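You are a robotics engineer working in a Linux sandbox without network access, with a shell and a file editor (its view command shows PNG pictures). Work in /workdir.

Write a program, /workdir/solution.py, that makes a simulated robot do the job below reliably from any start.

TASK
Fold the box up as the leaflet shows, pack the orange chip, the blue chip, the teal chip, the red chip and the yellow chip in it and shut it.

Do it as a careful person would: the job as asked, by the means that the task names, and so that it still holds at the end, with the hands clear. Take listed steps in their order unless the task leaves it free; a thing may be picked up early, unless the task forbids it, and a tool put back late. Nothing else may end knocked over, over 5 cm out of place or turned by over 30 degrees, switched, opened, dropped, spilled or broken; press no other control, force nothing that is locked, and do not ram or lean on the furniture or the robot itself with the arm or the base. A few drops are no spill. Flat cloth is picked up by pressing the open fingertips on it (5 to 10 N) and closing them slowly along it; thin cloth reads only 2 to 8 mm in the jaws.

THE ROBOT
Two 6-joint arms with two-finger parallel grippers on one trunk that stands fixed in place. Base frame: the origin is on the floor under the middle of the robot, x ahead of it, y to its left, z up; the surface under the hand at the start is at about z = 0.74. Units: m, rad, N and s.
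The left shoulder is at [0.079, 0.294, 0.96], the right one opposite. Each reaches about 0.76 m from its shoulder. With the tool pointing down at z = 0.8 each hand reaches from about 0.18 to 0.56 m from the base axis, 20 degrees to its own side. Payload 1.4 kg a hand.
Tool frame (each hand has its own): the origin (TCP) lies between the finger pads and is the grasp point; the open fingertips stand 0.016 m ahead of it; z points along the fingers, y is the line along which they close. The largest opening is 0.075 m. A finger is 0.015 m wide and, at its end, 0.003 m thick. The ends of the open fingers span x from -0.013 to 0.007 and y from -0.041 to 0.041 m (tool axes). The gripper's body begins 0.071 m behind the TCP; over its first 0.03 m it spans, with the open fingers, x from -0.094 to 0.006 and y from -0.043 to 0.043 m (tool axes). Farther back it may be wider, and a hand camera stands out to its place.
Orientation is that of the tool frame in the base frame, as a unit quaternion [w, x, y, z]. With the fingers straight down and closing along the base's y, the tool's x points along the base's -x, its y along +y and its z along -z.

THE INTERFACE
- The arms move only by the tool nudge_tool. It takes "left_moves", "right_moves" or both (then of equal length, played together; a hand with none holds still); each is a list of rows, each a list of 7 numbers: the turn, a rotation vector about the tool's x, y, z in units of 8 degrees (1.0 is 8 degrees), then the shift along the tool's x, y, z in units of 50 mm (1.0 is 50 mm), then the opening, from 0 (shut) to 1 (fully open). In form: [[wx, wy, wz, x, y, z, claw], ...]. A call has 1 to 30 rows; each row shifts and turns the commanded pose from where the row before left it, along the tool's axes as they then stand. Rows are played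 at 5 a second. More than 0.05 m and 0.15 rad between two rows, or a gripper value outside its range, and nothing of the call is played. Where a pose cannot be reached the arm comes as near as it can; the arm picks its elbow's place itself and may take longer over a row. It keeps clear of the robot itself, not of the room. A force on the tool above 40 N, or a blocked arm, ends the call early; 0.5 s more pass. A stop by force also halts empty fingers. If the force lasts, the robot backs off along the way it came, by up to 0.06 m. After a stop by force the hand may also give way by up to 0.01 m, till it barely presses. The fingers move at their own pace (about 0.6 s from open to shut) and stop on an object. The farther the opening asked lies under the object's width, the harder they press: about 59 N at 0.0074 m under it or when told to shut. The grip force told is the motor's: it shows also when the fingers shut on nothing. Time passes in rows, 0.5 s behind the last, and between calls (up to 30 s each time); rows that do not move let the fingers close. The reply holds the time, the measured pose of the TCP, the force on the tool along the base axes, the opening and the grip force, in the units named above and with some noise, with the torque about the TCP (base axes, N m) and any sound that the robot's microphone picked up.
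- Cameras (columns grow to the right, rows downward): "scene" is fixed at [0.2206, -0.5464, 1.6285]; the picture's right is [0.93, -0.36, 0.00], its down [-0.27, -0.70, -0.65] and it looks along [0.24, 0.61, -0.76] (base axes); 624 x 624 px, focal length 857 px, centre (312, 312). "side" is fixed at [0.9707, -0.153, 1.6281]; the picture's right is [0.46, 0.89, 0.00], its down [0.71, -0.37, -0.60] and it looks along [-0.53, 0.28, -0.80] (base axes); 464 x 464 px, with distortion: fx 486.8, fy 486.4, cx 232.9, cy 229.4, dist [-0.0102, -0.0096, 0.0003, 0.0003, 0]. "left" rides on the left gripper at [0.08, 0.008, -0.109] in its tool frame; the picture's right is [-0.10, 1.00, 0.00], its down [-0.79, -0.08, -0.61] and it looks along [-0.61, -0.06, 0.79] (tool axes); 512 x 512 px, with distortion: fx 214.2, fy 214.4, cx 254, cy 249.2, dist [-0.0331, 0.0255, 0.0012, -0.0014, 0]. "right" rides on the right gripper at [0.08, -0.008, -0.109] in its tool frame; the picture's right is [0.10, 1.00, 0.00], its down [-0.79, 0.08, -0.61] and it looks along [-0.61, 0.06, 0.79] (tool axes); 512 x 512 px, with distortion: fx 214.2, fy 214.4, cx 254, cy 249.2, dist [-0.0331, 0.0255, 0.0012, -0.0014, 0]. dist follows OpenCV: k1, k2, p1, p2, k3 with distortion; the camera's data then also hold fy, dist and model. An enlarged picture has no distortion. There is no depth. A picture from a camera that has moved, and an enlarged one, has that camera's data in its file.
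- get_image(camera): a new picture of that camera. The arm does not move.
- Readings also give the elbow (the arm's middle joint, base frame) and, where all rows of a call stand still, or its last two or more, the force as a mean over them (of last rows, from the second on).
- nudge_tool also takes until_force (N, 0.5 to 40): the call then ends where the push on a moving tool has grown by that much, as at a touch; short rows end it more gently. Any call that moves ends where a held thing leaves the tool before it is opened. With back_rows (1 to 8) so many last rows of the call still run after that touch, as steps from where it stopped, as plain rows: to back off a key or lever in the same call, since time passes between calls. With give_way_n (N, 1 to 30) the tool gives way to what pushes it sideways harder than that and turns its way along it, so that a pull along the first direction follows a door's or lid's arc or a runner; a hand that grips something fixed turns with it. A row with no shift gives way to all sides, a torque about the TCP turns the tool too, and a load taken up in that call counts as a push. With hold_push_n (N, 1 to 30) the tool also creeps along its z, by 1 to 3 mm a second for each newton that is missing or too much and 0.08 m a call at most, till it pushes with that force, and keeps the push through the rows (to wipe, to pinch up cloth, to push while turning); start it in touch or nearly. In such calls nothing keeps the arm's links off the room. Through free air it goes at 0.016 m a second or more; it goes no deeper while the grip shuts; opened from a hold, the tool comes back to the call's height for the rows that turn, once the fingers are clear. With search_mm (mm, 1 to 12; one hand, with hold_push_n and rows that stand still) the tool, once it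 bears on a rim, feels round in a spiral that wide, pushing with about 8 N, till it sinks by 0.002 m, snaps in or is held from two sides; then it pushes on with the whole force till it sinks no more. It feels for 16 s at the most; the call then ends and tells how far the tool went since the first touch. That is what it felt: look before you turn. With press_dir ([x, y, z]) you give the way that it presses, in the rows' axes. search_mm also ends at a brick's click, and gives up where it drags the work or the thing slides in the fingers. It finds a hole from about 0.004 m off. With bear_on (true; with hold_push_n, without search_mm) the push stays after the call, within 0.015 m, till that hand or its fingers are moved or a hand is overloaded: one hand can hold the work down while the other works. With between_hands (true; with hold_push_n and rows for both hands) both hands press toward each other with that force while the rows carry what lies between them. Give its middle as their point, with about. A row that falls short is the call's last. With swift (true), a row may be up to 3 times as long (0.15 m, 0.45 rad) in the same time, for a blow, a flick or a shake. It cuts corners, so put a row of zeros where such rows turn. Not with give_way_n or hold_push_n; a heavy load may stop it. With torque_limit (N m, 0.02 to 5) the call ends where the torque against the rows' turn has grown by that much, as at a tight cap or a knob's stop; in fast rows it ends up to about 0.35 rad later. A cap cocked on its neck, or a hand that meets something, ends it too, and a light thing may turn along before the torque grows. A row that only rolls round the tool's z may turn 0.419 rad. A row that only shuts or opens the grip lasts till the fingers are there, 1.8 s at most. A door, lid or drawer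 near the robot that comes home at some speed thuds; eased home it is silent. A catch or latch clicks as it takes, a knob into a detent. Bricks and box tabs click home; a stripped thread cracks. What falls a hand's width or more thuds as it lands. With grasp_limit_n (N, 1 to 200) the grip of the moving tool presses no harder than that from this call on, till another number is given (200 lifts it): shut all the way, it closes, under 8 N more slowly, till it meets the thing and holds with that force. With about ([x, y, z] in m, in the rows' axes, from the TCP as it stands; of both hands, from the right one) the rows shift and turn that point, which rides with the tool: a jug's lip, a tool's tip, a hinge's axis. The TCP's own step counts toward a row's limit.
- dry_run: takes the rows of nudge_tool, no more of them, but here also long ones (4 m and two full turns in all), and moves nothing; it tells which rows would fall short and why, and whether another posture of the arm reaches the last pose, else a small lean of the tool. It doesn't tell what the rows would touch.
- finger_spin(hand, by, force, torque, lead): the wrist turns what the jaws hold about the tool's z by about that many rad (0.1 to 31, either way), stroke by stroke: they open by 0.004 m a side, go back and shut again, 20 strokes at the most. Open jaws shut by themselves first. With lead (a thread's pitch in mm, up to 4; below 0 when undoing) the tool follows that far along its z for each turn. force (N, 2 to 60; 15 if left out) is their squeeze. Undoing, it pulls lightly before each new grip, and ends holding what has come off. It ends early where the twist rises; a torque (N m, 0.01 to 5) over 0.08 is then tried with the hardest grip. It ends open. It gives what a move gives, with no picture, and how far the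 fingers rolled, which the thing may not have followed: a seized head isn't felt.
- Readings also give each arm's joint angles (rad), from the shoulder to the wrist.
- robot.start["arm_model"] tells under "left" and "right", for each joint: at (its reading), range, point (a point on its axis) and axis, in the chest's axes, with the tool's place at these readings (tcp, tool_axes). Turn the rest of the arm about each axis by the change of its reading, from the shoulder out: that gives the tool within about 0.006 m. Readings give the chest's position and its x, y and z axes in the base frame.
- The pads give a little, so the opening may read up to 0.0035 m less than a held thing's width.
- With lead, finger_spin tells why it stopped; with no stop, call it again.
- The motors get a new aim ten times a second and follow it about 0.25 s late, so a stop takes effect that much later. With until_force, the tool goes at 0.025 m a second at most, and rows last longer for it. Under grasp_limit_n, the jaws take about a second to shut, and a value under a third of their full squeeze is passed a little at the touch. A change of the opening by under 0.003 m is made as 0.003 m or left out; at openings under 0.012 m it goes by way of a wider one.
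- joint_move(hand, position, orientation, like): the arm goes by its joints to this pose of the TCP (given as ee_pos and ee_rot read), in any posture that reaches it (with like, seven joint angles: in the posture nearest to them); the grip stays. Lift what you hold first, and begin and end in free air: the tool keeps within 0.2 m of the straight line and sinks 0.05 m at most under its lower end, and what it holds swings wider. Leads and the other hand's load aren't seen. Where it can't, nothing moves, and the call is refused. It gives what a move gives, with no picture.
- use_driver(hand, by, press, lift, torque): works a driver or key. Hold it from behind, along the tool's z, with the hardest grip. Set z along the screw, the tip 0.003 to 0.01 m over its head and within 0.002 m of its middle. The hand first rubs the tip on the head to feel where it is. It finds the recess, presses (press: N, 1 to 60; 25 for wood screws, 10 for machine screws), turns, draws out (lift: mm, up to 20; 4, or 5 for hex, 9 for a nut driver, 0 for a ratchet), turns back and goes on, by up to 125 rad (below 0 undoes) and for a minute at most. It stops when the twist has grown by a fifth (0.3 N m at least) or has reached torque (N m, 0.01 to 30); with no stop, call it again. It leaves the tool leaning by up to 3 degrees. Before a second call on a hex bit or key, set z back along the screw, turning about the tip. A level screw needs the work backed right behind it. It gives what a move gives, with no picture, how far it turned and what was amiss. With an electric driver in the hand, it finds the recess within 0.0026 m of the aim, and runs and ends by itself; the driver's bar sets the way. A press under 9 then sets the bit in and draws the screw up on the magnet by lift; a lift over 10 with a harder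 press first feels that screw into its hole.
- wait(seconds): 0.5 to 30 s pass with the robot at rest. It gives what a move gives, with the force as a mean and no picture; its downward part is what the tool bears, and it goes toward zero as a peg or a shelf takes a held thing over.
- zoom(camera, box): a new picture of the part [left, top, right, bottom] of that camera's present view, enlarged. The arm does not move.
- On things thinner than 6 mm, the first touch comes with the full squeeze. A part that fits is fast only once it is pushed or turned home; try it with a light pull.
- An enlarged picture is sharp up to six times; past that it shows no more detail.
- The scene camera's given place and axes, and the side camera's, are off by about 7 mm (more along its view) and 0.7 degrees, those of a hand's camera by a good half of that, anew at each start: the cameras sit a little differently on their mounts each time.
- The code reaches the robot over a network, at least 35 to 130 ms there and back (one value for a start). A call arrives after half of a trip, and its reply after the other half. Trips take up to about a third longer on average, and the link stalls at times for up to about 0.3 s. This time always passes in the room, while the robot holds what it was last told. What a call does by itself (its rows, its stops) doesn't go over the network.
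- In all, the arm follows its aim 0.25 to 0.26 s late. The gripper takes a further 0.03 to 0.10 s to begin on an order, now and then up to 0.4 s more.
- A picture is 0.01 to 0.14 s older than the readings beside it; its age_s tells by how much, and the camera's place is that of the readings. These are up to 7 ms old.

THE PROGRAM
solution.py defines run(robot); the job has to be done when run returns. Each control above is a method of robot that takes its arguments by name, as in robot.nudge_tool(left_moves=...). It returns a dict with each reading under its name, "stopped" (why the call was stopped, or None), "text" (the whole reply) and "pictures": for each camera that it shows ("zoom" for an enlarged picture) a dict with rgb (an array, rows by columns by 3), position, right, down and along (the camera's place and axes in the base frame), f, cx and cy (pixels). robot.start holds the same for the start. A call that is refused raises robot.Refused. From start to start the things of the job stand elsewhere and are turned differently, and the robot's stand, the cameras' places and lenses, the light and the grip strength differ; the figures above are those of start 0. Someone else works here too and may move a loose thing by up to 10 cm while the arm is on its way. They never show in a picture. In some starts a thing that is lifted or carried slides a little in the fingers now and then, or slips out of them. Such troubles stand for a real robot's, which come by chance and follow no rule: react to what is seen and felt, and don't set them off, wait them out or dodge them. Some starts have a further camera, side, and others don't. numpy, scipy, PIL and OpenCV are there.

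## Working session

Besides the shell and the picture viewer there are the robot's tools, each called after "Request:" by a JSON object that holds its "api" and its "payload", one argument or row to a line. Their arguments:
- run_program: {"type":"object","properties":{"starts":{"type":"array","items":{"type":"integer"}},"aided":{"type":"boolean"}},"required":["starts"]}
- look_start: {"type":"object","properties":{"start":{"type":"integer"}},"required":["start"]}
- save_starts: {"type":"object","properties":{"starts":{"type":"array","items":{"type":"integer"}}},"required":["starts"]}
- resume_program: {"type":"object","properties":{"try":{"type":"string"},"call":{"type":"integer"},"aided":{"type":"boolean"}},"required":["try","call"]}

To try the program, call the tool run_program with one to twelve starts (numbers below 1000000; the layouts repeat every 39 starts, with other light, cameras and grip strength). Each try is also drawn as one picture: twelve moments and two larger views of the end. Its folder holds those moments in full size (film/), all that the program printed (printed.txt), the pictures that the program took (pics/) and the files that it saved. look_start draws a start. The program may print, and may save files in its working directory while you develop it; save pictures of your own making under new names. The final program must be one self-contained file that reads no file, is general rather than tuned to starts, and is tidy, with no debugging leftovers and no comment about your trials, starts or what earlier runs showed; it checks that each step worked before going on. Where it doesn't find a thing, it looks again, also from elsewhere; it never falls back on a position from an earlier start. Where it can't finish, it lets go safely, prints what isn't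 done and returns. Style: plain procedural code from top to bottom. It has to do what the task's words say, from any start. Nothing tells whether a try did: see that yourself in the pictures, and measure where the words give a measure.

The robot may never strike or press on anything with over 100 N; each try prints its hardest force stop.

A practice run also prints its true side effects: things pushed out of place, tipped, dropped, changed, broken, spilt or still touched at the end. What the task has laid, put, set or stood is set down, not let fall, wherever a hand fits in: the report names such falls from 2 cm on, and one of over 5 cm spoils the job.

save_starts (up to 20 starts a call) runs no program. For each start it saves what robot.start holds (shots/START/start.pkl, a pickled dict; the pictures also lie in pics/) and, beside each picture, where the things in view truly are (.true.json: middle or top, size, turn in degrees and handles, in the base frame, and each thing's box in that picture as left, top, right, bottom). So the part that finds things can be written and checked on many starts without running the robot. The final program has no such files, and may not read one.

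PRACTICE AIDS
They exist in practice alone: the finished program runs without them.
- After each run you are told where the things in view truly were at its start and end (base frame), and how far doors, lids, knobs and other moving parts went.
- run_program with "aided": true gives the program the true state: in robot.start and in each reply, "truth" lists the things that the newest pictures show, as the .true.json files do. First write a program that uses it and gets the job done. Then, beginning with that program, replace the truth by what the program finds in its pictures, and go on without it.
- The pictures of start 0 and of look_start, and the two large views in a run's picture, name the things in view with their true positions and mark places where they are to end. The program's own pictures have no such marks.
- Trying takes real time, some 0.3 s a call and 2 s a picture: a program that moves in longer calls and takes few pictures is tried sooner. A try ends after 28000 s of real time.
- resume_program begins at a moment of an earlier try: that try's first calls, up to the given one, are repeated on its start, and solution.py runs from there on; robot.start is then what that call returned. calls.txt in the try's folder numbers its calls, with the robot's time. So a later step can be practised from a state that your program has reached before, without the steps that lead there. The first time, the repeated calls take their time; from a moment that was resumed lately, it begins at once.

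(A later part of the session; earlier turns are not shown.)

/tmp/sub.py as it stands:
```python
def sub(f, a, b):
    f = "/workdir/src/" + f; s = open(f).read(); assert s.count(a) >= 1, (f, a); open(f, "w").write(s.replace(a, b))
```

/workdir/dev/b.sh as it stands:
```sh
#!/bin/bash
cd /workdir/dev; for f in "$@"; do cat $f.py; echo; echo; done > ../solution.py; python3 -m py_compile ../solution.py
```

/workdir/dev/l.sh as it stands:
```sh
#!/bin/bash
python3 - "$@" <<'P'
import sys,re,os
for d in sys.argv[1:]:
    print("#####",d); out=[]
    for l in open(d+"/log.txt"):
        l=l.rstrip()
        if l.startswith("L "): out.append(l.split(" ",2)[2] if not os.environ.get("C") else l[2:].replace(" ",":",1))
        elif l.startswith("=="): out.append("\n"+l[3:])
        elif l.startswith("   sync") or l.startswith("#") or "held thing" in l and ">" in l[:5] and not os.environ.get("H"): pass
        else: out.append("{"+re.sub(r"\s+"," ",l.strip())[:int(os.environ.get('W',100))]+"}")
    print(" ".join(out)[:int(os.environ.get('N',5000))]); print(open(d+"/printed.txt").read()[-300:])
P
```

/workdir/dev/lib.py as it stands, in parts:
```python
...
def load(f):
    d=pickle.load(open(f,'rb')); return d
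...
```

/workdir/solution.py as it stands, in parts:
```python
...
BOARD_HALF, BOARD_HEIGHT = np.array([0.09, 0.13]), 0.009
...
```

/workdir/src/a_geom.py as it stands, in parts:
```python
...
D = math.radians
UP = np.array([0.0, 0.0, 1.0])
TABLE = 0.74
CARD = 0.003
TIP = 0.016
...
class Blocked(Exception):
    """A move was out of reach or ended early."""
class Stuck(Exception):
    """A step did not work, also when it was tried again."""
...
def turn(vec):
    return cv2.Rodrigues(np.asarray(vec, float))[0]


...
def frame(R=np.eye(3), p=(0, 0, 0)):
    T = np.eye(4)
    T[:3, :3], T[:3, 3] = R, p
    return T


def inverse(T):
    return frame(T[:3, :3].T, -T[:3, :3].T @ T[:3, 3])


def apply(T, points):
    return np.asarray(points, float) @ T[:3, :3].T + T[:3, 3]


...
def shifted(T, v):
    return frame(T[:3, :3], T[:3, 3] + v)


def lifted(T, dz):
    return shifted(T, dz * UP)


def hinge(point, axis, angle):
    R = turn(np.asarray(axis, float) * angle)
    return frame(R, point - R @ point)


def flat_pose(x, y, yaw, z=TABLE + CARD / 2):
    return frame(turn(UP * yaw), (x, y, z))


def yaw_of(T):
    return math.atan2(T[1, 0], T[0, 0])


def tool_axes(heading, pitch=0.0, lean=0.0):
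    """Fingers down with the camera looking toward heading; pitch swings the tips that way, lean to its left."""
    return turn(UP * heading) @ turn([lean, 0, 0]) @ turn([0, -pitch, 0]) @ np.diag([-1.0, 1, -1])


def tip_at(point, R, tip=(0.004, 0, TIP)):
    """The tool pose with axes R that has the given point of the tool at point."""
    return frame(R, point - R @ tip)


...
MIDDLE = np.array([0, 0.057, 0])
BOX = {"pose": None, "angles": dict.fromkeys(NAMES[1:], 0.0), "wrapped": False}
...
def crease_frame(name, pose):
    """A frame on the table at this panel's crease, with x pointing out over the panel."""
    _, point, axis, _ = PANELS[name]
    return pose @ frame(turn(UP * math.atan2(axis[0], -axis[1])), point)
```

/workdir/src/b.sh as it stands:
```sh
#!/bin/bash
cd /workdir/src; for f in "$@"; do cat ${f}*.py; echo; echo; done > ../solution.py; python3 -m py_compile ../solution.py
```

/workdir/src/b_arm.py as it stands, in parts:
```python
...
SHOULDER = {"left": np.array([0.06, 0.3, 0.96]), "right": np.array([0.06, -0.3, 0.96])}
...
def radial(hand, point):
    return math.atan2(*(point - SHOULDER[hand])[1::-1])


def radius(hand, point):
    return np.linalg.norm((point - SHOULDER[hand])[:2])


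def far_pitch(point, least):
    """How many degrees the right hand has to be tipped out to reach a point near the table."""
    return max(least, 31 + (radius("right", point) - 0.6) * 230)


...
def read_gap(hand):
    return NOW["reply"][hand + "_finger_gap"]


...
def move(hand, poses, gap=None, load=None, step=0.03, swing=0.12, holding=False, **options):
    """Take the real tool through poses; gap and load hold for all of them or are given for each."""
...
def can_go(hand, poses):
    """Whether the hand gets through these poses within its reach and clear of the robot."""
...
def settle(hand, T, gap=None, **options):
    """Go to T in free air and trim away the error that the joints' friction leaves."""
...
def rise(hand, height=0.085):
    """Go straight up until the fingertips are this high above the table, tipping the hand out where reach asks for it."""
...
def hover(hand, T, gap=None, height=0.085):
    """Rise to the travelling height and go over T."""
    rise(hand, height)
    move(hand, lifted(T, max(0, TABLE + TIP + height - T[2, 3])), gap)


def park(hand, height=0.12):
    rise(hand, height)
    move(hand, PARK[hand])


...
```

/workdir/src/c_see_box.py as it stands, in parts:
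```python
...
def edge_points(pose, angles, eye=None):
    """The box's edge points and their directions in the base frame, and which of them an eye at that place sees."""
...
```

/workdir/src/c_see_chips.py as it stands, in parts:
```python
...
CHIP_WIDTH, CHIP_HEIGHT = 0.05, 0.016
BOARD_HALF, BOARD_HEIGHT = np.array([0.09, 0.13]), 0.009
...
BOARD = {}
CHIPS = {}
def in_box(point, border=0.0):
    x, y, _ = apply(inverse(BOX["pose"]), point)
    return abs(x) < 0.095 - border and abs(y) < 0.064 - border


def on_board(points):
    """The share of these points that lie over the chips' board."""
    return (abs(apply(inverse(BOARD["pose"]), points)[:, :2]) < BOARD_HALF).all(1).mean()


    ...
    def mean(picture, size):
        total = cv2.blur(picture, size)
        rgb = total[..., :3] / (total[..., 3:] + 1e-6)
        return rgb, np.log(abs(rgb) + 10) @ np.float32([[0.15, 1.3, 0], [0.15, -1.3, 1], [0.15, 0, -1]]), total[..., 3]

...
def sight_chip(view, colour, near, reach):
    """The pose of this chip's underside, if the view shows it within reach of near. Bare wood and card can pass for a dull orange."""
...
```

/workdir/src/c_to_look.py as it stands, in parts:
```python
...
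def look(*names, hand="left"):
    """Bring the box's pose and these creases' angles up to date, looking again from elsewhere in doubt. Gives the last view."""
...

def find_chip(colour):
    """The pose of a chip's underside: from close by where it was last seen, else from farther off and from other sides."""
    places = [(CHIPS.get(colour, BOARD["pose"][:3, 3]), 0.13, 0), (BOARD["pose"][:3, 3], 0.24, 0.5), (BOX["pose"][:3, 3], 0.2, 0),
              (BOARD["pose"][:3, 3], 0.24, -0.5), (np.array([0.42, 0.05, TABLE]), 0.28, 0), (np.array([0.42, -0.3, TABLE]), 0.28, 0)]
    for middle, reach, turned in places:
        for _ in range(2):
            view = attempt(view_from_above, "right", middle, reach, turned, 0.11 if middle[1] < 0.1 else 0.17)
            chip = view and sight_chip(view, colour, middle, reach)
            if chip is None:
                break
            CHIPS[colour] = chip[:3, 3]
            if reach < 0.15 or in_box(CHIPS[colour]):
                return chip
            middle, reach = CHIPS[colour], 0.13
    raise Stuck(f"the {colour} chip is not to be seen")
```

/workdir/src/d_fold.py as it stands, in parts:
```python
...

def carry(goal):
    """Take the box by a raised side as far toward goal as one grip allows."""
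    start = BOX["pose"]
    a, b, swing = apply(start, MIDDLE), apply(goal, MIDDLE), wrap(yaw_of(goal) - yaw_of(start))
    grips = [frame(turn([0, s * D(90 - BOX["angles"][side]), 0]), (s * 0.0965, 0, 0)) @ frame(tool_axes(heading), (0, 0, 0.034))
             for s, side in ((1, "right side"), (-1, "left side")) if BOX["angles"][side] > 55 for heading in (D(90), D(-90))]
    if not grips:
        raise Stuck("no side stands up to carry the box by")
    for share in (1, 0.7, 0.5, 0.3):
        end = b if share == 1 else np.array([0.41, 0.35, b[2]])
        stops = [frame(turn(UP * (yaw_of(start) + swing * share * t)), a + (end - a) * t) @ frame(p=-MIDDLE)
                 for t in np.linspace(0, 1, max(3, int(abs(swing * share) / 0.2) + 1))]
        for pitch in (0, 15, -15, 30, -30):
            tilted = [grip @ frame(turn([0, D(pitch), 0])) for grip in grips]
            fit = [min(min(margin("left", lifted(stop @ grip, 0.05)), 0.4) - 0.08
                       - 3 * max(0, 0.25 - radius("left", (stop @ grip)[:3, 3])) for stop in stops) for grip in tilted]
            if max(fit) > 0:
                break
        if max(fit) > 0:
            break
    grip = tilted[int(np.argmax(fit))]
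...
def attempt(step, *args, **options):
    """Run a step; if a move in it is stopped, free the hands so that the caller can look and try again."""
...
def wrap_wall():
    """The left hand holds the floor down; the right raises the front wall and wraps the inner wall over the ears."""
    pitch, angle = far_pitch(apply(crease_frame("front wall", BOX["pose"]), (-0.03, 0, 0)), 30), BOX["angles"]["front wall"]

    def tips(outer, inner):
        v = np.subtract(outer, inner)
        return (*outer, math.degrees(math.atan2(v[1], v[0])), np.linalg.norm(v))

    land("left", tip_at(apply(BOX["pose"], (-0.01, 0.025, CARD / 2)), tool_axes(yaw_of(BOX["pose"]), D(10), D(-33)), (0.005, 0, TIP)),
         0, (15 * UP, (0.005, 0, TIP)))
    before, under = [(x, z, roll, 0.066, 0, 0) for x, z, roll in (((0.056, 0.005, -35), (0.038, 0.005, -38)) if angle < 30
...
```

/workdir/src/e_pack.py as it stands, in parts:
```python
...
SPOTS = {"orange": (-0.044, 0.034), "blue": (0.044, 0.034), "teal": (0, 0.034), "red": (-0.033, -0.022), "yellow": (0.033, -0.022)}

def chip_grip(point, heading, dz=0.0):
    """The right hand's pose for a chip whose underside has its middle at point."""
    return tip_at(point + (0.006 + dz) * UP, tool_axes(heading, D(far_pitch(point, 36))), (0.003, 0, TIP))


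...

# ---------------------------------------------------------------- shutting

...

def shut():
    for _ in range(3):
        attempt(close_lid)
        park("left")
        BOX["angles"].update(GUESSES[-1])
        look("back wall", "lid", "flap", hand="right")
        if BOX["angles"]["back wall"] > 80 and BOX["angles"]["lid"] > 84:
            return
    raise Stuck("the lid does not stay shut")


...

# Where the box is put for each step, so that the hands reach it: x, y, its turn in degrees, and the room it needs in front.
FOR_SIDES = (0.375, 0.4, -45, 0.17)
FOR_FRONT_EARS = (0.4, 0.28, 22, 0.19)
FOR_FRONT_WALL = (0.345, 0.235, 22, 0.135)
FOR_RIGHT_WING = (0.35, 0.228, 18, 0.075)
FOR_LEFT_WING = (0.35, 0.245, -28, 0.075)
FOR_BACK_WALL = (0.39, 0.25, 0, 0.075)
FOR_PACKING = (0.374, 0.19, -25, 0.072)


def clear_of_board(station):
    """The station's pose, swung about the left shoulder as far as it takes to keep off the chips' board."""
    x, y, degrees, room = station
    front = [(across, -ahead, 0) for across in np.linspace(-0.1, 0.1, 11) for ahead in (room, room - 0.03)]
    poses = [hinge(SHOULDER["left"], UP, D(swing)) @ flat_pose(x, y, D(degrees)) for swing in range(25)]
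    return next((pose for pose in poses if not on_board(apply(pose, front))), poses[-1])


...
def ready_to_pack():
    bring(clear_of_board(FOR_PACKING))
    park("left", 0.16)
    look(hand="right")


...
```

View /tmp/m.png

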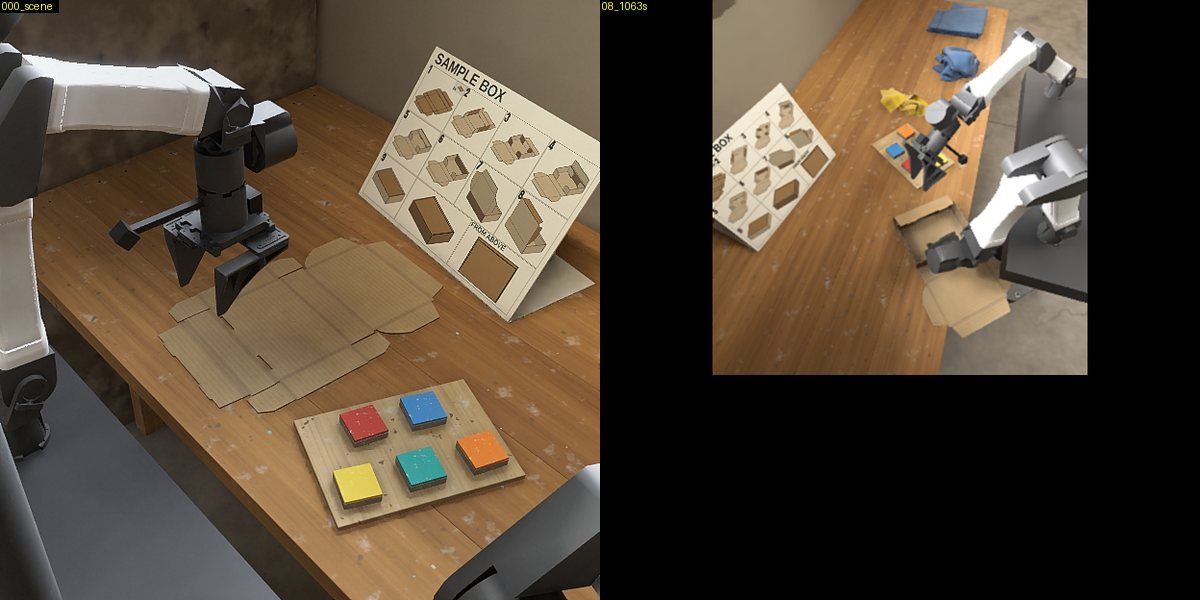

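```bash
cd /workdir/src; cat > /tmp/e.py <<'E'
exec(open('/tmp/sub.py').read())
sub("b_arm.py", '''def far_pitch(point, least):
    """How many degrees the right hand has to be tipped out to reach a point near the table."""
    return max(least, 31 + (radius("right", point) - 0.6) * 230)
''', '''def far_pitch(hand, point, least):
    """How many degrees the hand has to be tipped out to reach a point near the table."""
    return max(least, 31 + (radius(hand, point) - 0.6) * 230)
''')
sub("d_fold.py", 'far_pitch(apply(crease_frame("front wall", BOX["pose"]), (-0.03, 0, 0)), 30), BOX["angles"]["front wall"]',
    'far_pitch("right", apply(crease_frame("front wall", BOX["pose"]), (-0.03, 0, 0)), 30), BOX["angles"]["front wall"]')
sub("c_see_chips.py", '''def on_board(points):
    """The share of these points that lie over the chips' board."""
    return (abs(apply(inverse(BOARD["pose"]), points)[:, :2]) < BOARD_HALF).all(1).mean()
''', '''def on_board(points, border=0.0):
    """The share of these points that lie over the chips' board, or within border of it."""
    return (abs(apply(inverse(BOARD["pose"]), points)[:, :2]) < BOARD_HALF + border).all(1).mean()
''')
sub("d_fold.py", '''def carry(goal):
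''', '''def past_board(pose):
    """This pose of the box, shifted to the left as far as it takes to pass the chips' board."""
    points = edge_points(pose, BOX["angles"])[0]
    points = points[points[:, 2] < TABLE + 0.035]
    return shifted(pose, (0, next((y for y in np.arange(0, 0.15, 0.005) if not on_board(points + (0, y, 0), 0.012)), 0.15), 0))


def carry(goal):
''')
sub("d_fold.py", '''        stops = [frame(turn(UP * (yaw_of(start) + swing * share * t)), a + (end - a) * t) @ frame(p=-MIDDLE)
                 for t in np.linspace(0, 1, max(3, int(abs(swing * share) / 0.2) + 1))]
''', '''        stops = [start] + [past_board(frame(turn(UP * (yaw_of(start) + swing * share * t)), a + (end - a) * t) @ frame(p=-MIDDLE))
                           for t in np.linspace(0, 1, max(4, int(abs(swing * share) / 0.15) + 1))[1:]]
''')
sub("e_pack.py", '''    poses = [hinge(SHOULDER["left"], UP, D(swing)) @ flat_pose(x, y, D(degrees)) for swing in range(25)]
    return next((pose for pose in poses if not on_board(apply(pose, front))), poses[-1])
''', '''    poses = [hinge(SHOULDER["left"], UP, D(swing)) @ flat_pose(x, y, D(degrees)) for swing in range(30)]
    return past_board(next((pose for pose in poses if not on_board(apply(pose, front), border)), poses[-1]))
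''')
sub("e_pack.py", "x, y, degrees, room = station", "x, y, degrees, room, border = station")
sub("e_pack.py", '''its turn in degrees, and the room it needs in front.
FOR_SIDES = (0.375, 0.4, -45, 0.17)
FOR_FRONT_EARS = (0.4, 0.28, 22, 0.19)
FOR_FRONT_WALL = (0.345, 0.235, 22, 0.135)
FOR_RIGHT_WING = (0.35, 0.228, 18, 0.075)
FOR_LEFT_WING = (0.35, 0.245, -28, 0.075)
FOR_BACK_WALL = (0.39, 0.25, 0, 0.075)
FOR_PACKING = (0.374, 0.19, -25, 0.072)
''', '''its turn in degrees, and the room it needs in front.
FOR_SIDES = (0.375, 0.4, -45, 0.17)
FOR_FRONT_EARS = (0.4, 0.28, 22, 0.18)
FOR_FRONT_WALL = (0.345, 0.235, 22, 0.125)
FOR_RIGHT_WING = (0.35, 0.228, 18, 0.08)
FOR_LEFT_WING = (0.35, 0.245, -28, 0.08)
FOR_BACK_WALL = (0.39, 0.25, 0, 0.095)
FOR_PACKING = (0.374, 0.19, -25, 0.072)
''')
sub("e_pack.py", "x, y, degrees, room, border = station", "x, y, degrees, room = station")
sub("e_pack.py", "on_board(apply(pose, front), border)", "on_board(apply(pose, front), 0.012)")
s = open("e_pack.py").read()
a, b = s.index("def chip_grip("), s.index("# ---------------------------------------------------------------- shutting")
s = s[:a] + '''def packing_hand():
    """The right hand, unless the board keeps the box too far from it."""
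    return "right" if radius("right", BOX["pose"][:3, 3]) < 0.615 else "left"


def chip_grip(point, heading, pitch, dz=0.0):
    """The pose of a hand for a chip whose underside has its middle at point; pitch in degrees."""
    return tip_at(point + (0.006 + dz) * UP, tool_axes(heading, D(pitch)), (0.003, 0, TIP))


def chip_spot(hand, colour, pitch):
    """The hand's pose for setting down a chip that it took at this pitch; a chip that has to be tipped lands on one edge first."""
    spot = apply(BOX["pose"], (*SPOTS[colour], CARD / 2))
    needed = far_pitch(hand, spot, min(pitch, 36))
    tipped = math.sin(D(needed - pitch))
    return chip_grip(spot - 0.012 * tipped * BOX["pose"][:3, 1], yaw_of(BOX["pose"]) + math.pi / 2, needed, 0.0005 + abs(tipped) * CHIP_WIDTH / 2)


def make_room(hand):
    """Push the first two chips apart by opening the jaws between them."""
    T = chip_spot(hand, "teal", 36)
    hover(hand, T, 0.02, 0.062)
    settle(hand, lifted(T, 0.025))
    move(hand, [T] * 2)
    move(hand, [T] * 6, np.linspace(0.02, 0.057, 6))
    hover(hand, T, 0.05, 0.062)


def put_chip(hand, colour, chip):
    point = chip[:3, 3]
    headings = sorted((yaw_of(chip) + k * math.pi / 2 for k in range(4)), key=lambda a: -math.cos(a - radial(hand, point) - 0.2))
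    rise(hand, 0.062)
    grips = [(heading, far_pitch(hand, point, least)) for least in (36, 20, 8) for heading in headings[:3]]
    grip = next((grip for grip in grips if can_go(hand, [chip_grip(point, *grip, dz) for dz in (0.06, -0.003)])), None)
    if grip is None:
        raise Stuck(f"the {colour} chip is out of reach")
    T = chip_grip(point, *grip)
    hover(hand, T, 0.07, 0.062)
    settle(hand, lifted(T, 0.025))
    move(hand, [T] * 2)
    move(hand, [T] * 4, 0, grasp_limit_n=200)
    if abs(read_gap(hand) - CHIP_WIDTH) > 0.005:
        raise Blocked("the fingers missed the chip")
    inside = in_box(point)
    move(hand, lifted(T, TABLE + (0.054 if inside else 0.036) - point[2]), step=0.008, holding=True)
    # The chip travels low, and rises only to cross the front wall.
    T = chip_spot(hand, colour, grip[1])
    if not inside:
        ahead = shifted(T, BOX["pose"][:3, 1] * (-0.125 - SPOTS[colour][1]))
        move(hand, lifted(ahead, 0.033), holding=True)
        settle(hand, lifted(ahead, 0.051), holding=True)
    settle(hand, lifted(T, 0.05), holding=True)
    settle(hand, lifted(T, 0.02), holding=True)
    move(hand, [T] * 3, holding=True)
    move(hand, [T] * 3, 0.055)
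    hover(hand, T, None, 0.062)


def pack(colour):
    hand = packing_hand()
    for _ in range(4):
        if colour == "teal":
            attempt(make_room, hand)
        attempt(put_chip, hand, colour, find_chip(hand, colour))
        chip = sight_chip(look(hand=hand), colour, BOX["pose"][:3, 3], 0.06)
        if chip is not None and in_box(chip[:3, 3], 0.015):
            return
    raise Stuck(f"the {colour} chip is not in the box")


''' + s[b:]
open("e_pack.py", "w").write(s)
sub("c_to_look.py", "def find_chip(colour):", "def find_chip(hand, colour):")
sub("c_to_look.py", 'view = attempt(view_from_above, "right", middle, reach, turned, 0.11 if middle[1] < 0.1 else 0.17)', 'view = attempt(view_from_above, hand, middle, reach, turned, 0.11 if hand == "right" and middle[1] < 0.1 else 0.17)')
E
python3 /tmp/e.py; grep -n "packing_hand\|def ready_to_pack" -A0 e_pack.py; cat ../dev/l.sh >/dev/null; cd ../runs; N=2600 C=1 ../dev/l.sh 112_start67 | grep -a -A8 "^ready_to_pack" | cut -c1-700
```

```text
7:def packing_hand():
--
66:    hand = packing_hand()
--
260:def ready_to_pack():
ready_to_pack @751 t=1540 lv 0 -2 761:carry(mv5,-4) 766:() 
pack orange @766 t=1570 lv 0 -2 {orange at 309,-91 e3,-2,0} 787:put_chip(err4,-0,0) {orange in -40,4,-6 e4,-4,0} 
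pack blue @787 t=1596 lv 0 -2 {blue at 352,-182 e2,-3,0} 808:put_chip() {blue in 50,32,-0 e1,-2,0} 
pack teal @808 t=1626 lv 0 -2 {teal at 396,-93 e2,-4,0} 836:put_chip() {teal in 2,35,-0 e-0,-3,0} 
pack red @836 t=1663 lv 0 -2 {red at 437,-183 e-1,-3,0} 857:put_chip(err5,-1,0) {red in -29,15,-0 e11,15,-16} 
pack yellow @857 t=1690 lv 0 -2 {yellow at 481,-94 e-1,-4,0} 878:put_chip() {yellow in 38,-19,-0 e1,-3,0} 
shut @878 t=1716 lv 0 -2 919:close_lid(bw88? l95 f86)
The box is folded, packed and shut.
```

```bash
cd /workdir/src; cat > /tmp/e.py <<'E'
exec(open('/tmp/sub.py').read())
sub("e_pack.py", '''radius("right", BOX["pose"][:3, 3]) < 0.615''', '''radius("right", clear_of_board(FOR_PACKING)[:3, 3]) < 0.62''')
sub("e_pack.py", '''    for _ in range(4):
        if colour == "teal":''', '''    for tolerance in (0.014, 0.02, 1, 1, 1):
        if colour == "teal":''')
sub("e_pack.py", '''        if chip is not None and in_box(chip[:3, 3], 0.015):
            return
''', '''        if chip is not None and in_box(chip[:3, 3], 0.015):
            CHIPS[colour] = chip[:3, 3]
            if colour == "yellow" or math.dist(apply(inverse(BOX["pose"]), CHIPS[colour])[:2], SPOTS[colour]) < tolerance:
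                return
''')
sub("e_pack.py", '''    park("left", 0.16)
    look(hand="right")
''', '''    park("left", 0.16)
    look(hand=packing_hand())
''')
sub("e_pack.py", '''def shut():
    for _ in range(3):
''', '''def shut():
    park("left", 0.16)
    for _ in range(3):
''')
E
python3 /tmp/e.py; cd ..; cat > /tmp/t.py <<'E'
import pickle,sys,glob,time,json
src="".join(open(f).read()+"\n" for p in ("a_","b_","c_","d_","e_") for f in sorted(glob.glob(f"/workdir/src/{p}*.py")))
exec(src)
for run in ("112_start62","112_start53","112_start63"):
    s=pickle.load(open(sorted(glob.glob(f"/workdir/runs/{run}/state_*.pkl"))[5],"rb")); BOARD.update(s["BOARD"])
    print(run, BOARD["pose"][:2,3].round(3), round(math.degrees(yaw_of(BOARD["pose"]))))
    states=[pickle.load(open(f,"rb")) for f in sorted(glob.glob(f"/workdir/runs/{run}/state_*.pkl"))]
    for st,name in ((FOR_SIDES,"fold_ears"),(FOR_FRONT_EARS,"fold_front_wall"),(FOR_FRONT_WALL,None),(FOR_RIGHT_WING,"crease_lid"),(FOR_LEFT_WING,"crease_lid"),(FOR_BACK_WALL,"fold_back_wall"),(FOR_PACKING,"ready_to_pack")):
        if name: BOX.update(next(s for s in states if s["name"]==name)["BOX"])
        else: BOX["angles"]["wall top"]=68
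        t=time.time(); P=clear_of_board(st); print("  ",st,P[:2,3].round(3),round(math.degrees(yaw_of(P))),"rR %.3f rL %.3f"%(radius("right",P[:3,3]),radius("left",P[:3,3])), "%.2fs"%(time.time()-t))
    print(packing_hand())
E
python3 /tmp/t.py
```

```text
112_start62 [0.464 0.05 ] 68
   (0.375, 0.4, -45, 0.17) [0.375 0.4  ] -45 rR 0.768 rL 0.330 0.00s
   (0.4, 0.28, 22, 0.18) [0.391 0.38 ] 39 rR 0.757 rL 0.341 0.00s
   (0.345, 0.235, 22, 0.125) [0.349 0.356] 43 rR 0.717 rL 0.295 0.00s
   (0.35, 0.228, 18, 0.08) [0.358 0.279] 28 rR 0.652 rL 0.299 0.00s
   (0.35, 0.245, -28, 0.08) [0.355 0.291] -19 rR 0.661 rL 0.295 0.00s
   (0.39, 0.25, 0, 0.095) [0.394 0.291] 7 rR 0.678 rL 0.334 0.00s
   (0.374, 0.19, -25, 0.072) [0.391 0.269] -11 rR 0.659 rL 0.333 0.00s
left
112_start53 [ 0.373 -0.004] -72
   (0.375, 0.4, -45, 0.17) [0.375 0.4  ] -45 rR 0.768 rL 0.330 0.00s
   (0.4, 0.28, 22, 0.18) [0.4   0.322] 29 rR 0.708 rL 0.341 0.00s
   (0.345, 0.235, 22, 0.125) [0.345 0.24 ] 22 rR 0.611 rL 0.291 0.00s
   (0.35, 0.228, 18, 0.08) [0.35  0.228] 18 rR 0.602 rL 0.299 0.00s
   (0.35, 0.245, -28, 0.08) [0.35  0.245] -28 rR 0.617 rL 0.295 0.00s
   (0.39, 0.25, 0, 0.095) [0.39 0.25] 0 rR 0.641 rL 0.334 0.00s
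   (0.374, 0.19, -25, 0.072) [0.386 0.235] -17 rR 0.626 rL 0.333 0.00s
left
112_start63 [ 0.508 -0.174] 84
   (0.375, 0.4, -45, 0.17) [0.375 0.4  ] -45 rR 0.768 rL 0.330 0.00s
   (0.4, 0.28, 22, 0.18) [0.4  0.28] 22 rR 0.672 rL 0.341 0.00s
   (0.345, 0.235, 22, 0.125) [0.345 0.235] 22 rR 0.606 rL 0.292 0.00s
   (0.35, 0.228, 18, 0.08) [0.35  0.228] 18 rR 0.602 rL 0.299 0.00s
   (0.35, 0.245, -28, 0.08) [0.35  0.245] -28 rR 0.617 rL 0.295 0.00s
   (0.39, 0.25, 0, 0.095) [0.39 0.25] 0 rR 0.641 rL 0.334 0.00s
   (0.374, 0.19, -25, 0.072) [0.374 0.19 ] -25 rR 0.582 rL 0.333 0.00s
right
```

```bash
cd /workdir/runs; grep -a -A1 "^L" 112_start62/log.txt | grep -a -v "^--" | paste - - | awk '{print}' | sed -n '14,60p' | cut -c1-110 | sed 's/| true.*//' | grep -a -n "carry\|wrap\|fw\|seat\|tip_back" | cut -c1-120; python3 - <<'E'
import pickle,glob
for f in sorted(glob.glob("/workdir/runs/112_start62/views/*.pkl")):
    d=pickle.load(open(f,"rb"))
    for t in d["truth"]:
        if t["name"]=="chip board": 
            k=(t["centre"][:2],t["yaw"])
            if k!=globals().get("last"): print(f[-8:],k)
            last=k
E
```

```text
4:L 317 carry()	# 317 [0.393 0.372] 38 rs=75 rbe=85 ls=76 lbe=81 
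16:L 466 carry()	# 466 [0.351 0.337] 41 wt=71 rs=77 rfe=77 rbe=84 ls=83 lfe=83 lbe=82 
17:L 471 (fw0 err3,1,1)	# 471 [0.351 0.34 ] 42 wt=71 rs=75 rfe=77 rbe=83 ls=82 lfe=82 lbe=80 
18:L 534 wrap_wall(fw93 wt79/71 iw96/104 mv-1,-8 err1,-5,-0)*	# 534 [0.355 0.332] 42 fw=93 wt=79 iw=96 rs=89 rfe=
19:L 548 seat_tabs(fw53 wt73/60 iw46/56 mv13,-22)	# 548 [0.379 0.324] 39 fw=53 wt=73 iw=46 rs=86 rfe=102 rbe=82 l
20:L 558 carry()	# 558 [0.352 0.339] 42 fw=52 wt=71 iw=45 rs=86 rfe=93 rbe=84 ls=86 lfe=86 lbe=81 
21:L 562 (fw52)	# 562 [0.353 0.34 ] 42 fw=52 wt=69 iw=47 rs=84 rfe=93 rbe=84 ls=85 lfe=88 lbe=81 
22:L 617 wrap_wall(fw52 wt72/59 iw45/55 mv-1,-11)	# 617 [0.359 0.331] 42 fw=52 wt=72 iw=45 rs=84 rfe=89 rbe=84 ls
23:L 621 (fw54)	# 621 [0.359 0.334] 42 fw=54 wt=68 iw=47 rs=84 rfe=89 rbe=84 ls=85 lfe=91 lbe=80 
24:L 678 wrap_wall(fw90 wt81/70 iw96/108)	# 678 [0.362 0.328] 43 fw=90 wt=81 iw=96 rs=89 rfe=90 rbe=84 ls=89 lfe=
25:L 691 seat_tabs(fw90 wt81 iw97)	# 691 [0.363 0.327] 43 fw=90 wt=81 iw=97 rs=88 rfe=79 rbe=84 ls=89 lfe=82 lbe=
26:L 701 carry()	# 701 [0.354 0.256] 24 fw=89 wt=84 iw=96 rs=89 rfe=90 rbe=85 ls=89 lfe=90 lbe=82 
27:L 713 r:Fals(rw2)	# 713 [0.357 0.258] 22 fw=89 wt=84 iw=96 rs=89 rfe=90 rbe=85 rw=2 ls=89 lfe=90 lbe=83 
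28:L 724 r:Fals(rw8)	# 724 [0.358 0.259] 22 fw=89 wt=84 iw=96 rs=89 rfe=90 rbe=85 rw=8 ls=89 lfe=90 lbe=82 
29:L 741 r:Fals(rw34)**	# 741 [0.36  0.259] 22 fw=89 wt=84 iw=96 rs=89 rfe=90 rbe=85 rw=34 ls=89 lfe=90 lbe=81 | 
30:L 757 r+(rw74)*	# 757 [0.36 0.26] 22 fw=89 wt=84 iw=96 rs=89 rfe=90 rbe=85 rw=74 ls=89 lfe=90 lbe=82 
31:L 770 r+(rw90)	# 770 [0.362 0.262] 21 fw=89 wt=84 iw=96 rs=89 rfe=90 rbe=86 rw=90 ls=89 lfe=90 lbe=83 
32:L 780 carry()	# 780 [0.355 0.277] -20 fw=89 wt=84 iw=96 rs=89 rfe=90 rbe=85 rw=91 ls=89 lfe=90 lbe=81 
33:L 794 r:Fals(lw4)*	# 794 [0.353 0.279] -20 fw=89 wt=84 iw=96 rs=89 rfe=90 rbe=86 rw=89 ls=89 lfe=90 lbe=82 lw=
34:L 805 r:Fals(lw4)	# 805 [0.35  0.279] -20 fw=89 wt=84 iw=96 rs=89 rfe=90 rbe=86 rw=88 ls=89 lfe=90 lbe=82 lw=4
35:L 817 r:Fals(lw32)	# 817 [0.35  0.279] -20 fw=89 wt=84 iw=96 rs=89 rfe=90 rbe=85 rw=87 ls=89 lfe=90 lbe=82 lw=
36:L 833 r+(lw75)	# 833 [0.348 0.278] -20 fw=89 wt=84 iw=96 rs=89 rfe=90 rbe=85 rw=88 ls=89 lfe=90 lbe=82 lw=75 |
37:L 850 r+(lw90)*	# 850 [0.346 0.279] -20 fw=89 wt=84 iw=96 rs=89 rfe=90 rbe=86 rw=89 ls=89 lfe=90 lbe=82 lw=90 
38:L 860 carry()	# 860 [0.387 0.258] -1 fw=89 wt=84 iw=96 rs=89 rfe=90 rbe=85 rw=87 ls=89 lfe=90 lbe=82 lw=90 | t
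39:L 871 r:Fals(f8)	# 871 [0.388 0.263] -1 fw=89 wt=84 iw=96 flap=8 rs=89 rfe=90 rbe=85 rw=90 ls=89 lfe=90 lbe=81
40:L 887 r:Fals(f34 mv-3,-6)*	# 887 [0.384 0.258] -2 fw=89 wt=84 iw=96 flap=34 rs=89 rfe=90 rbe=85 rw=88 ls=89 lf
41:L 900 r+(f62)	# 900 [0.386 0.261] -1 fw=89 wt=84 iw=96 flap=62 rs=89 rfe=90 rbe=85 rw=89 ls=89 lfe=90 lbe=79 l
42:L 912 tip_back(bw27/34 mv9,-13 err1,-4,2 tilt4)	# 912 [0.394 0.247] -2 fw=89 wt=84 iw=96 bw=27 flap=56 rs=89 r
43:L 922 carry(tilt4)	# 922 [0.394 0.253] -12 fw=89 wt=84 iw=96 bw=28 flap=67 rs=89 rfe=90 rbe=84 rw=78 ls=89 lfe
44:L 927 (mv-0,16 err2,16,0 tilt4)	# 927 [0.398 0.269] -12 fw=89 wt=84 iw=96 bw=30 flap=71 rs=89 rfe=90 rbe=96 rw
45:L 948 put_chip(mv7,48 err5,3,-0)	# 948 [0.414 0.314] -17 fw=89 wt=84 iw=96 bw=34 flap=68 rs=89 rfe=90 rbe=82 r
46:L 964 put_chip()	# 964 [0.411 0.314] -17 fw=89 wt=84 iw=96 bw=34 flap=62 rs=89 rfe=90 rbe=81 rw=90 ls=89 lfe=9
0004.pkl ([0.469, 0.052], 67.0)
0930.pkl ([0.527, 0.039], 50.0)
```

```bash
cd /workdir/src; cat > /tmp/e.py <<'E'
exec(open('/tmp/sub.py').read())
sub("d_fold.py", "points[:, 2] < TABLE + 0.035]", "points[:, 2] < TABLE + 2 * BOARD_HEIGHT]")
sub("d_fold.py", "on_board(points + (0, y, 0), 0.012)", "on_board(points + (0, y, 0), 0.01)")
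sub("e_pack.py", "on_board(apply(pose, front), 0.012)", "on_board(apply(pose, front), 0.01)")
sub("e_pack.py", "FOR_FRONT_WALL = (0.345, 0.235, 22, 0.125)", "FOR_FRONT_WALL = (0.345, 0.235, 22, 0.123)")
E
python3 /tmp/e.py; python3 /tmp/t.py | head -18; ./b.sh a_ b_ c_ d_ e_ z_; python3 -m pyflakes ../solution.py 2>&1 | head; cp ../solution.py ../old/solution_123.py
```

```text
112_start62 [0.464 0.05 ] 68
   (0.375, 0.4, -45, 0.17) [0.375 0.4  ] -45 rR 0.768 rL 0.330 0.00s
   (0.4, 0.28, 22, 0.18) [0.391 0.38 ] 39 rR 0.757 rL 0.341 0.00s
   (0.345, 0.235, 22, 0.123) [0.349 0.341] 43 rR 0.704 rL 0.292 0.00s
   (0.35, 0.228, 18, 0.08) [0.358 0.274] 27 rR 0.647 rL 0.299 0.00s
   (0.35, 0.245, -28, 0.08) [0.355 0.286] -20 rR 0.656 rL 0.295 0.00s
   (0.39, 0.25, 0, 0.095) [0.394 0.291] 7 rR 0.678 rL 0.334 0.00s
   (0.374, 0.19, -25, 0.072) [0.391 0.263] -12 rR 0.653 rL 0.333 0.00s
left
112_start53 [ 0.373 -0.004] -72
   (0.375, 0.4, -45, 0.17) [0.375 0.4  ] -45 rR 0.768 rL 0.330 0.00s
   (0.4, 0.28, 22, 0.18) [0.4   0.316] 28 rR 0.703 rL 0.341 0.00s
   (0.345, 0.235, 22, 0.123) [0.345 0.235] 22 rR 0.606 rL 0.292 0.00s
   (0.35, 0.228, 18, 0.08) [0.35  0.228] 18 rR 0.602 rL 0.299 0.00s
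   (0.35, 0.245, -28, 0.08) [0.35  0.245] -28 rR 0.617 rL 0.295 0.00s
   (0.39, 0.25, 0, 0.095) [0.39 0.25] 0 rR 0.641 rL 0.334 0.00s
   (0.374, 0.19, -25, 0.072) [0.385 0.229] -18 rR 0.621 rL 0.333 0.00s
left
python3.13: No module named pyflakes
```

Request:
{"api": "run_program", "payload": {
  "starts": [69,70,71,72,73,74,75,76,77,99,101,92],
  "aided": true
}}

```text
start 69: the program ran to its end; ended at 1678 s after 884 calls; force stops 0; side effects: none; picture: runs/123_start69/film.png
truly, at the start (base frame, m): box middle [0.344, 0.141, 0.741], turned 1.0 degrees; orange chip middle [0.262, -0.202, 0.757], turned -70.0 degrees; box inside top [0.344, 0.143, 0.743], turned 1.0 degrees; blue chip middle [0.331, -0.274, 0.757], turned -75.0 degrees; teal chip middle [0.346, -0.175, 0.757], turned -73.0 degrees; red chip middle [0.415, -0.248, 0.757], turned -69.0 degrees; yellow chip middle [0.43, -0.149, 0.757], turned -76.0 degrees; chip board middle [0.359, -0.218, 0.744], turned -73.0 degrees; box left front ear middle [0.226, 0.045, 0.741], turned to -0.0 degrees (shut 90.0, open 0.0); box left side middle [0.225, 0.14, 0.741], turned to 0.0 degrees (shut 90.0, open 0.0); box front wall middle [0.345, 0.05, 0.741], turned to -0.0 degrees (shut 90.0, open 0.0); box wall top middle [0.346, 0.024, 0.741], turned to -0.0 degrees (shut 90.0, open 0.0); box inner wall middle [0.346, -0.002, 0.741], turned to 0.0 degrees (shut 90.0, open 0.0); box left back ear middle [0.224, 0.231, 0.741], turned to 0.0 degrees (shut 90.0, open 0.0); box back wall middle [0.343, 0.233, 0.741], turned to -0.0 degrees (shut 90.0, open 0.0); box right front ear middle [0.464, 0.049, 0.741], turned to -0.0 degrees (shut 90.0, open 0.0)
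truly, at the end (base frame, m): box middle [0.361, 0.182, 0.741], turned -25.0 degrees; orange chip middle [0.321, 0.234, 0.751], turned -115.0 degrees; box inside top [0.361, 0.183, 0.743], turned -25.0 degrees; blue chip middle [0.431, 0.188, 0.751], turned -23.0 degrees; teal chip middle [0.376, 0.21, 0.751], turned -25.0 degrees; red chip middle [0.325, 0.177, 0.751], turned -25.0 degrees; yellow chip middle [0.385, 0.147, 0.751], turned -25.0 degrees; chip board middle [0.359, -0.218, 0.744], turned -73.0 degrees; yellow cloth middle [0.511, -0.409, 0.757], its own corners [[0.499, -0.427, 0.754], [0.387, -0.405, 0.749], [0.551, -0.349, 0.741], [0.626, -0.455, 0.741]], 28% lying open; box left back ear middle [0.323, 0.271, 0.764], turned to 89.5 degrees (shut 90.0, open 0.0); box back wall middle [0.39, 0.245, 0.764], turned to 87.3 degrees (shut 90.0, open 0.0); box left lid wing middle [0.279, 0.225, 0.767], turned to 88.4 degrees (shut 90.0, open 0.0); box left side middle [0.273, 0.222, 0.764], turned to 89.6 degrees (shut 90.0, open 0.0); box lid middle [0.363, 0.188, 0.784], turned to 95.1 degrees (shut 90.0, open 0.0); box right back ear middle [0.453, 0.212, 0.764], turned to 89.4 degrees (shut 90.0, open 0.0); box left front ear middle [0.271, 0.15, 0.764], turned to 89.6 degrees (shut 90.0, open 0.0)
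truly, parts that move: box left front ear turns from 90 (shut) to 0 (open) degrees: -0 at the start, -5.3 to 139.5 on the way, 89.6 at the end; box left side turns from 90 (shut) to 0 (open) degrees: 0 at the start, 0 to 137 on the way, 89.6 at the end; box front wall turns from 90 (shut) to 0 (open) degrees: -0 at the start, -0.1 to 90.6 on the way, 89.5 at the end; box wall top turns from 90 (shut) to 0 (open) degrees: -0 at the start, -0 to 114.8 on the way, 83.5 at the end; box inner wall turns from 90 (shut) to 0 (open) degrees: 0 at the start, -1.1 to 109.8 on the way, 97 at the end; box left back ear turns from 90 (shut) to 0 (open) degrees: 0 at the start, -5.3 to 139.2 on the way, 89.5 at the end; box back wall turns from 90 (shut) to 0 (open) degrees: -0 at the start, -0.6 to 90.5 on the way, 87.3 at the end; box right front ear turns from 90 (shut) to 0 (open) degrees: -0 at the start, -12.6 to 140.4 on the way, 89.6 at the end
The box is folded, packed and shut.

start 70: the program ran to its end; ended at 1823 s after 973 calls; force stops 5, the hardest at 42 N; side effects: none; picture: runs/123_start70/film.png
truly, at the start (base frame, m): box middle [0.413, 0.164, 0.741], turned -29.0 degrees; orange chip middle [0.346, -0.088, 0.757], turned -72.0 degrees; box inside top [0.413, 0.165, 0.743], turned -29.0 degrees; blue chip middle [0.411, -0.164, 0.757], turned -77.0 degrees; teal chip middle [0.431, -0.066, 0.757], turned -75.0 degrees; red chip middle [0.496, -0.142, 0.757], turned -71.0 degrees; yellow chip middle [0.516, -0.044, 0.757], turned -78.0 degrees; box wall top middle [0.355, 0.061, 0.741], turned to -0.0 degrees (shut 90.0, open 0.0); box front wall middle [0.368, 0.084, 0.741], turned to -0.0 degrees (shut 90.0, open 0.0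); box inner wall middle [0.343, 0.039, 0.741], turned to 0.0 degrees (shut 90.0, open 0.0); box left front ear middle [0.263, 0.139, 0.741], turned to -0.0 degrees (shut 90.0, open 0.0); chip board middle [0.442, -0.109, 0.744], turned -75.0 degrees; box left side middle [0.308, 0.222, 0.741], turned to 0.0 degrees (shut 90.0, open 0.0); box right front ear middle [0.471, 0.024, 0.741], turned to -0.0 degrees (shut 90.0, open 0.0); box right side middle [0.517, 0.106, 0.741], turned to 0.0 degrees (shut 90.0, open 0.0); box back wall middle [0.457, 0.244, 0.741], turned to -0.0 degrees (shut 90.0, open 0.0)
truly, at the end (base frame, m): box middle [0.374, 0.185, 0.741], turned -25.0 degrees; orange chip middle [0.337, 0.243, 0.751], turned -29.0 degrees; box inside top [0.374, 0.187, 0.743], turned -25.0 degrees; blue chip middle [0.444, 0.192, 0.751], turned -20.0 degrees; teal chip middle [0.391, 0.215, 0.751], turned -25.0 degrees; red chip middle [0.338, 0.183, 0.751], turned -24.0 degrees; yellow chip middle [0.401, 0.151, 0.751], turned -25.0 degrees; chip board middle [0.442, -0.109, 0.744], turned -75.0 degrees; box left back ear middle [0.337, 0.275, 0.764], turned to 89.4 degrees (shut 90.0, open 0.0); yellow cloth middle [0.611, -0.309, 0.757], its own corners [[0.599, -0.327, 0.754], [0.487, -0.305, 0.749], [0.651, -0.249, 0.741], [0.726, -0.355, 0.741]], 28% lying open; box back wall middle [0.403, 0.249, 0.764], turned to 87.3 degrees (shut 90.0, open 0.0); box left lid wing middle [0.293, 0.228, 0.767], turned to 90.9 degrees (shut 90.0, open 0.0); box left side middle [0.286, 0.226, 0.764], turned to 89.6 degrees (shut 90.0, open 0.0); box lid middle [0.377, 0.192, 0.784], turned to 94.5 degrees (shut 90.0, open 0.0); box right back ear middle [0.466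, 0.215, 0.764], turned to 89.4 degrees (shut 90.0, open 0.0); blue work shorts middle [0.449, -0.619, 0.773], its own corners (two of the hem, then the upper outer ends) [[0.403, -0.609, 0.741], [0.412, -0.738, 0.741], [0.516, -0.737, 0.746], [0.542, -0.589, 0.742]], the middle of its top edge [0.469, -0.695, 0.741], 18% lying open
truly, parts that move: box wall top turns from 90 (shut) to 0 (open) degrees: -0 at the start, -0 to 121.6 on the way, 84.9 at the end; box front wall turns from 90 (shut) to 0 (open) degrees: -0 at the start, -0.1 to 90.6 on the way, 89.4 at the end; box inner wall turns from 90 (shut) to 0 (open) degrees: 0 at the start, -1.3 to 108 on the way, 94.7 at the end; box left front ear turns from 90 (shut) to 0 (open) degrees: -0 at the start, -16.3 to 136.2 on the way, 89.6 at the end; box left side turns from 90 (shut) to 0 (open) degrees: 0 at the start, 0 to 141.8 on the way, 89.6 at the end; box right front ear turns from 90 (shut) to 0 (open) degrees: -0 at the start, -8.3 to 136 on the way, 89.6 at the end; box right side turns from 90 (shut) to 0 (open) degrees: 0 at the start, 0 to 138.4 on the way, 89.6 at the end; box back wall turns from 90 (shut) to 0 (open) degrees: -0 at the start, -0.5 to 90.5 on the way, 87.3 at the end
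The box is folded, packed and shut.

start 71: the program ran to its end; ended at 1753 s after 935 calls; force stops 1, the hardest at 40 N; side effects: none; picture: runs/123_start71/film.png
truly, at the start (base frame, m): box middle [0.546, 0.211, 0.741], turned 42.0 degrees; orange chip middle [0.43, -0.107, 0.757], turned -87.0 degrees; box inside top [0.545, 0.213, 0.743], turned 42.0 degrees; blue chip middle [0.475, -0.197, 0.757], turned -92.0 degrees; teal chip middle [0.518, -0.107, 0.757], turned -90.0 degrees; red chip middle [0.563, -0.196, 0.757], turned -86.0 degrees; yellow chip middle [0.606, -0.106, 0.757], turned -93.0 degrees; blue work shorts middle [0.449, -0.619, 0.773], its own corners (two of the hem, then the upper outer ends) [[0.403, -0.609, 0.741], [0.412, -0.738, 0.741], [0.516, -0.737, 0.746], [0.542, -0.589, 0.742]], the middle of its top edge [0.469, -0.695, 0.741], 18% lying open; box left back ear middle [0.396, 0.2, 0.741], turned to 0.0 degrees (shut 90.0, open 0.0); box left side middle [0.457, 0.132, 0.741], turned to 0.0 degrees (shut 90.0, open 0.0); box left lid wing middle [0.344, 0.274, 0.741], turned to 0.0 degrees (shut 90.0, open 0.0); box left front ear middle [0.52, 0.062, 0.741], turned to -0.0 degrees (shut 90.0, open 0.0); box back wall middle [0.485, 0.28, 0.741], turned to -0.0 degrees (shut 90.0, open 0.0); box lid middle [0.427, 0.344, 0.741], turned to 0.0 degrees (shut 90.0, open 0.0); yellow cloth middle [0.611, -0.309, 0.757], its own corners [[0.599, -0.327, 0.754], [0.487, -0.305, 0.749], [0.651, -0.249, 0.741], [0.726, -0.355, 0.741]], 28% lying open; box lid flap middle [0.372, 0.405, 0.741], turned to 0.0 degrees (shut 90.0, open 0.0)
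truly, at the end (base frame, m): box middle [0.425, 0.295, 0.741], turned -26.0 degrees; orange chip middle [0.388, 0.354, 0.751], turned -26.0 degrees; box inside top [0.425, 0.297, 0.743], turned -26.0 degrees; blue chip middle [0.497, 0.303, 0.751], turned -25.0 degrees; teal chip middle [0.442, 0.33, 0.751], turned -26.0 degrees; red chip middle [0.387, 0.286, 0.751], turned -26.0 degrees; yellow chip middle [0.454, 0.267, 0.751], turned -26.0 degrees; box left lid wing middle [0.409, 0.473, 0.817], turned to 87.1 degrees (shut 90.0, open 0.0); box lid flap middle [0.518, 0.484, 0.856], turned to 60.7 degrees (shut 90.0, open 0.0); box lid middle [0.495, 0.439, 0.802], turned to 4.1 degrees (shut 90.0, open 0.0); box left back ear middle [0.39, 0.388, 0.764], turned to 84.7 degrees (shut 90.0, open 0.0); box left side middle [0.338, 0.338, 0.764], turned to 88.8 degrees (shut 90.0, open 0.0); box back wall middle [0.464, 0.374, 0.753], turned to 31.0 degrees (shut 90.0, open 0.0); chip board middle [0.519, -0.152, 0.744], turned -90.0 degrees; box right lid wing middle [0.575, 0.391, 0.817], turned to 87.9 degrees (shut 90.0, open 0.0); yellow cloth middle [0.611, -0.309, 0.757], its own corners [[0.599, -0.327, 0.754], [0.487, -0.305, 0.749], [0.651, -0.249, 0.741], [0.726, -0.355, 0.741]], 28% lying open
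truly, parts that move: box left back ear turns from 90 (shut) to 0 (open) degrees: 0 at the start, -6.3 to 143.1 on the way, 84.7 at the end; box left side turns from 90 (shut) to 0 (open) degrees: 0 at the start, 0 to 137.5 on the way, 88.8 at the end; box left lid wing turns from 90 (shut) to 0 (open) degrees: 0 at the start, 0 to 148.8 on the way, 87.1 at the end; box left front ear turns from 90 (shut) to 0 (open) degrees: -0 at the start, -6.3 to 143 on the way, 89.6 at the end; box back wall turns from 90 (shut) to 0 (open) degrees: -0 at the start, -0.5 to 76.1 on the way, 31 at the end; box lid turns from 90 (shut) to 0 (open) degrees: 0 at the start, -0.2 to 4.2 on the way, 4.1 at the end; box lid flap turns from 90 (shut) to 0 (open) degrees: 0 at the start, 0 to 106.1 on the way, 60.7 at the end; box right lid wing turns from 90 (shut) to 0 (open) degrees: 0 at the start, 0 to 154.5 on the way, 87.9 at the end
Stopped: the lid does not stay shut. Not done: shut the lid.

start 72: the program ran to its end; ended at 1727 s after 882 calls; force stops 0; side effects: none; picture: runs/123_start72/film.png
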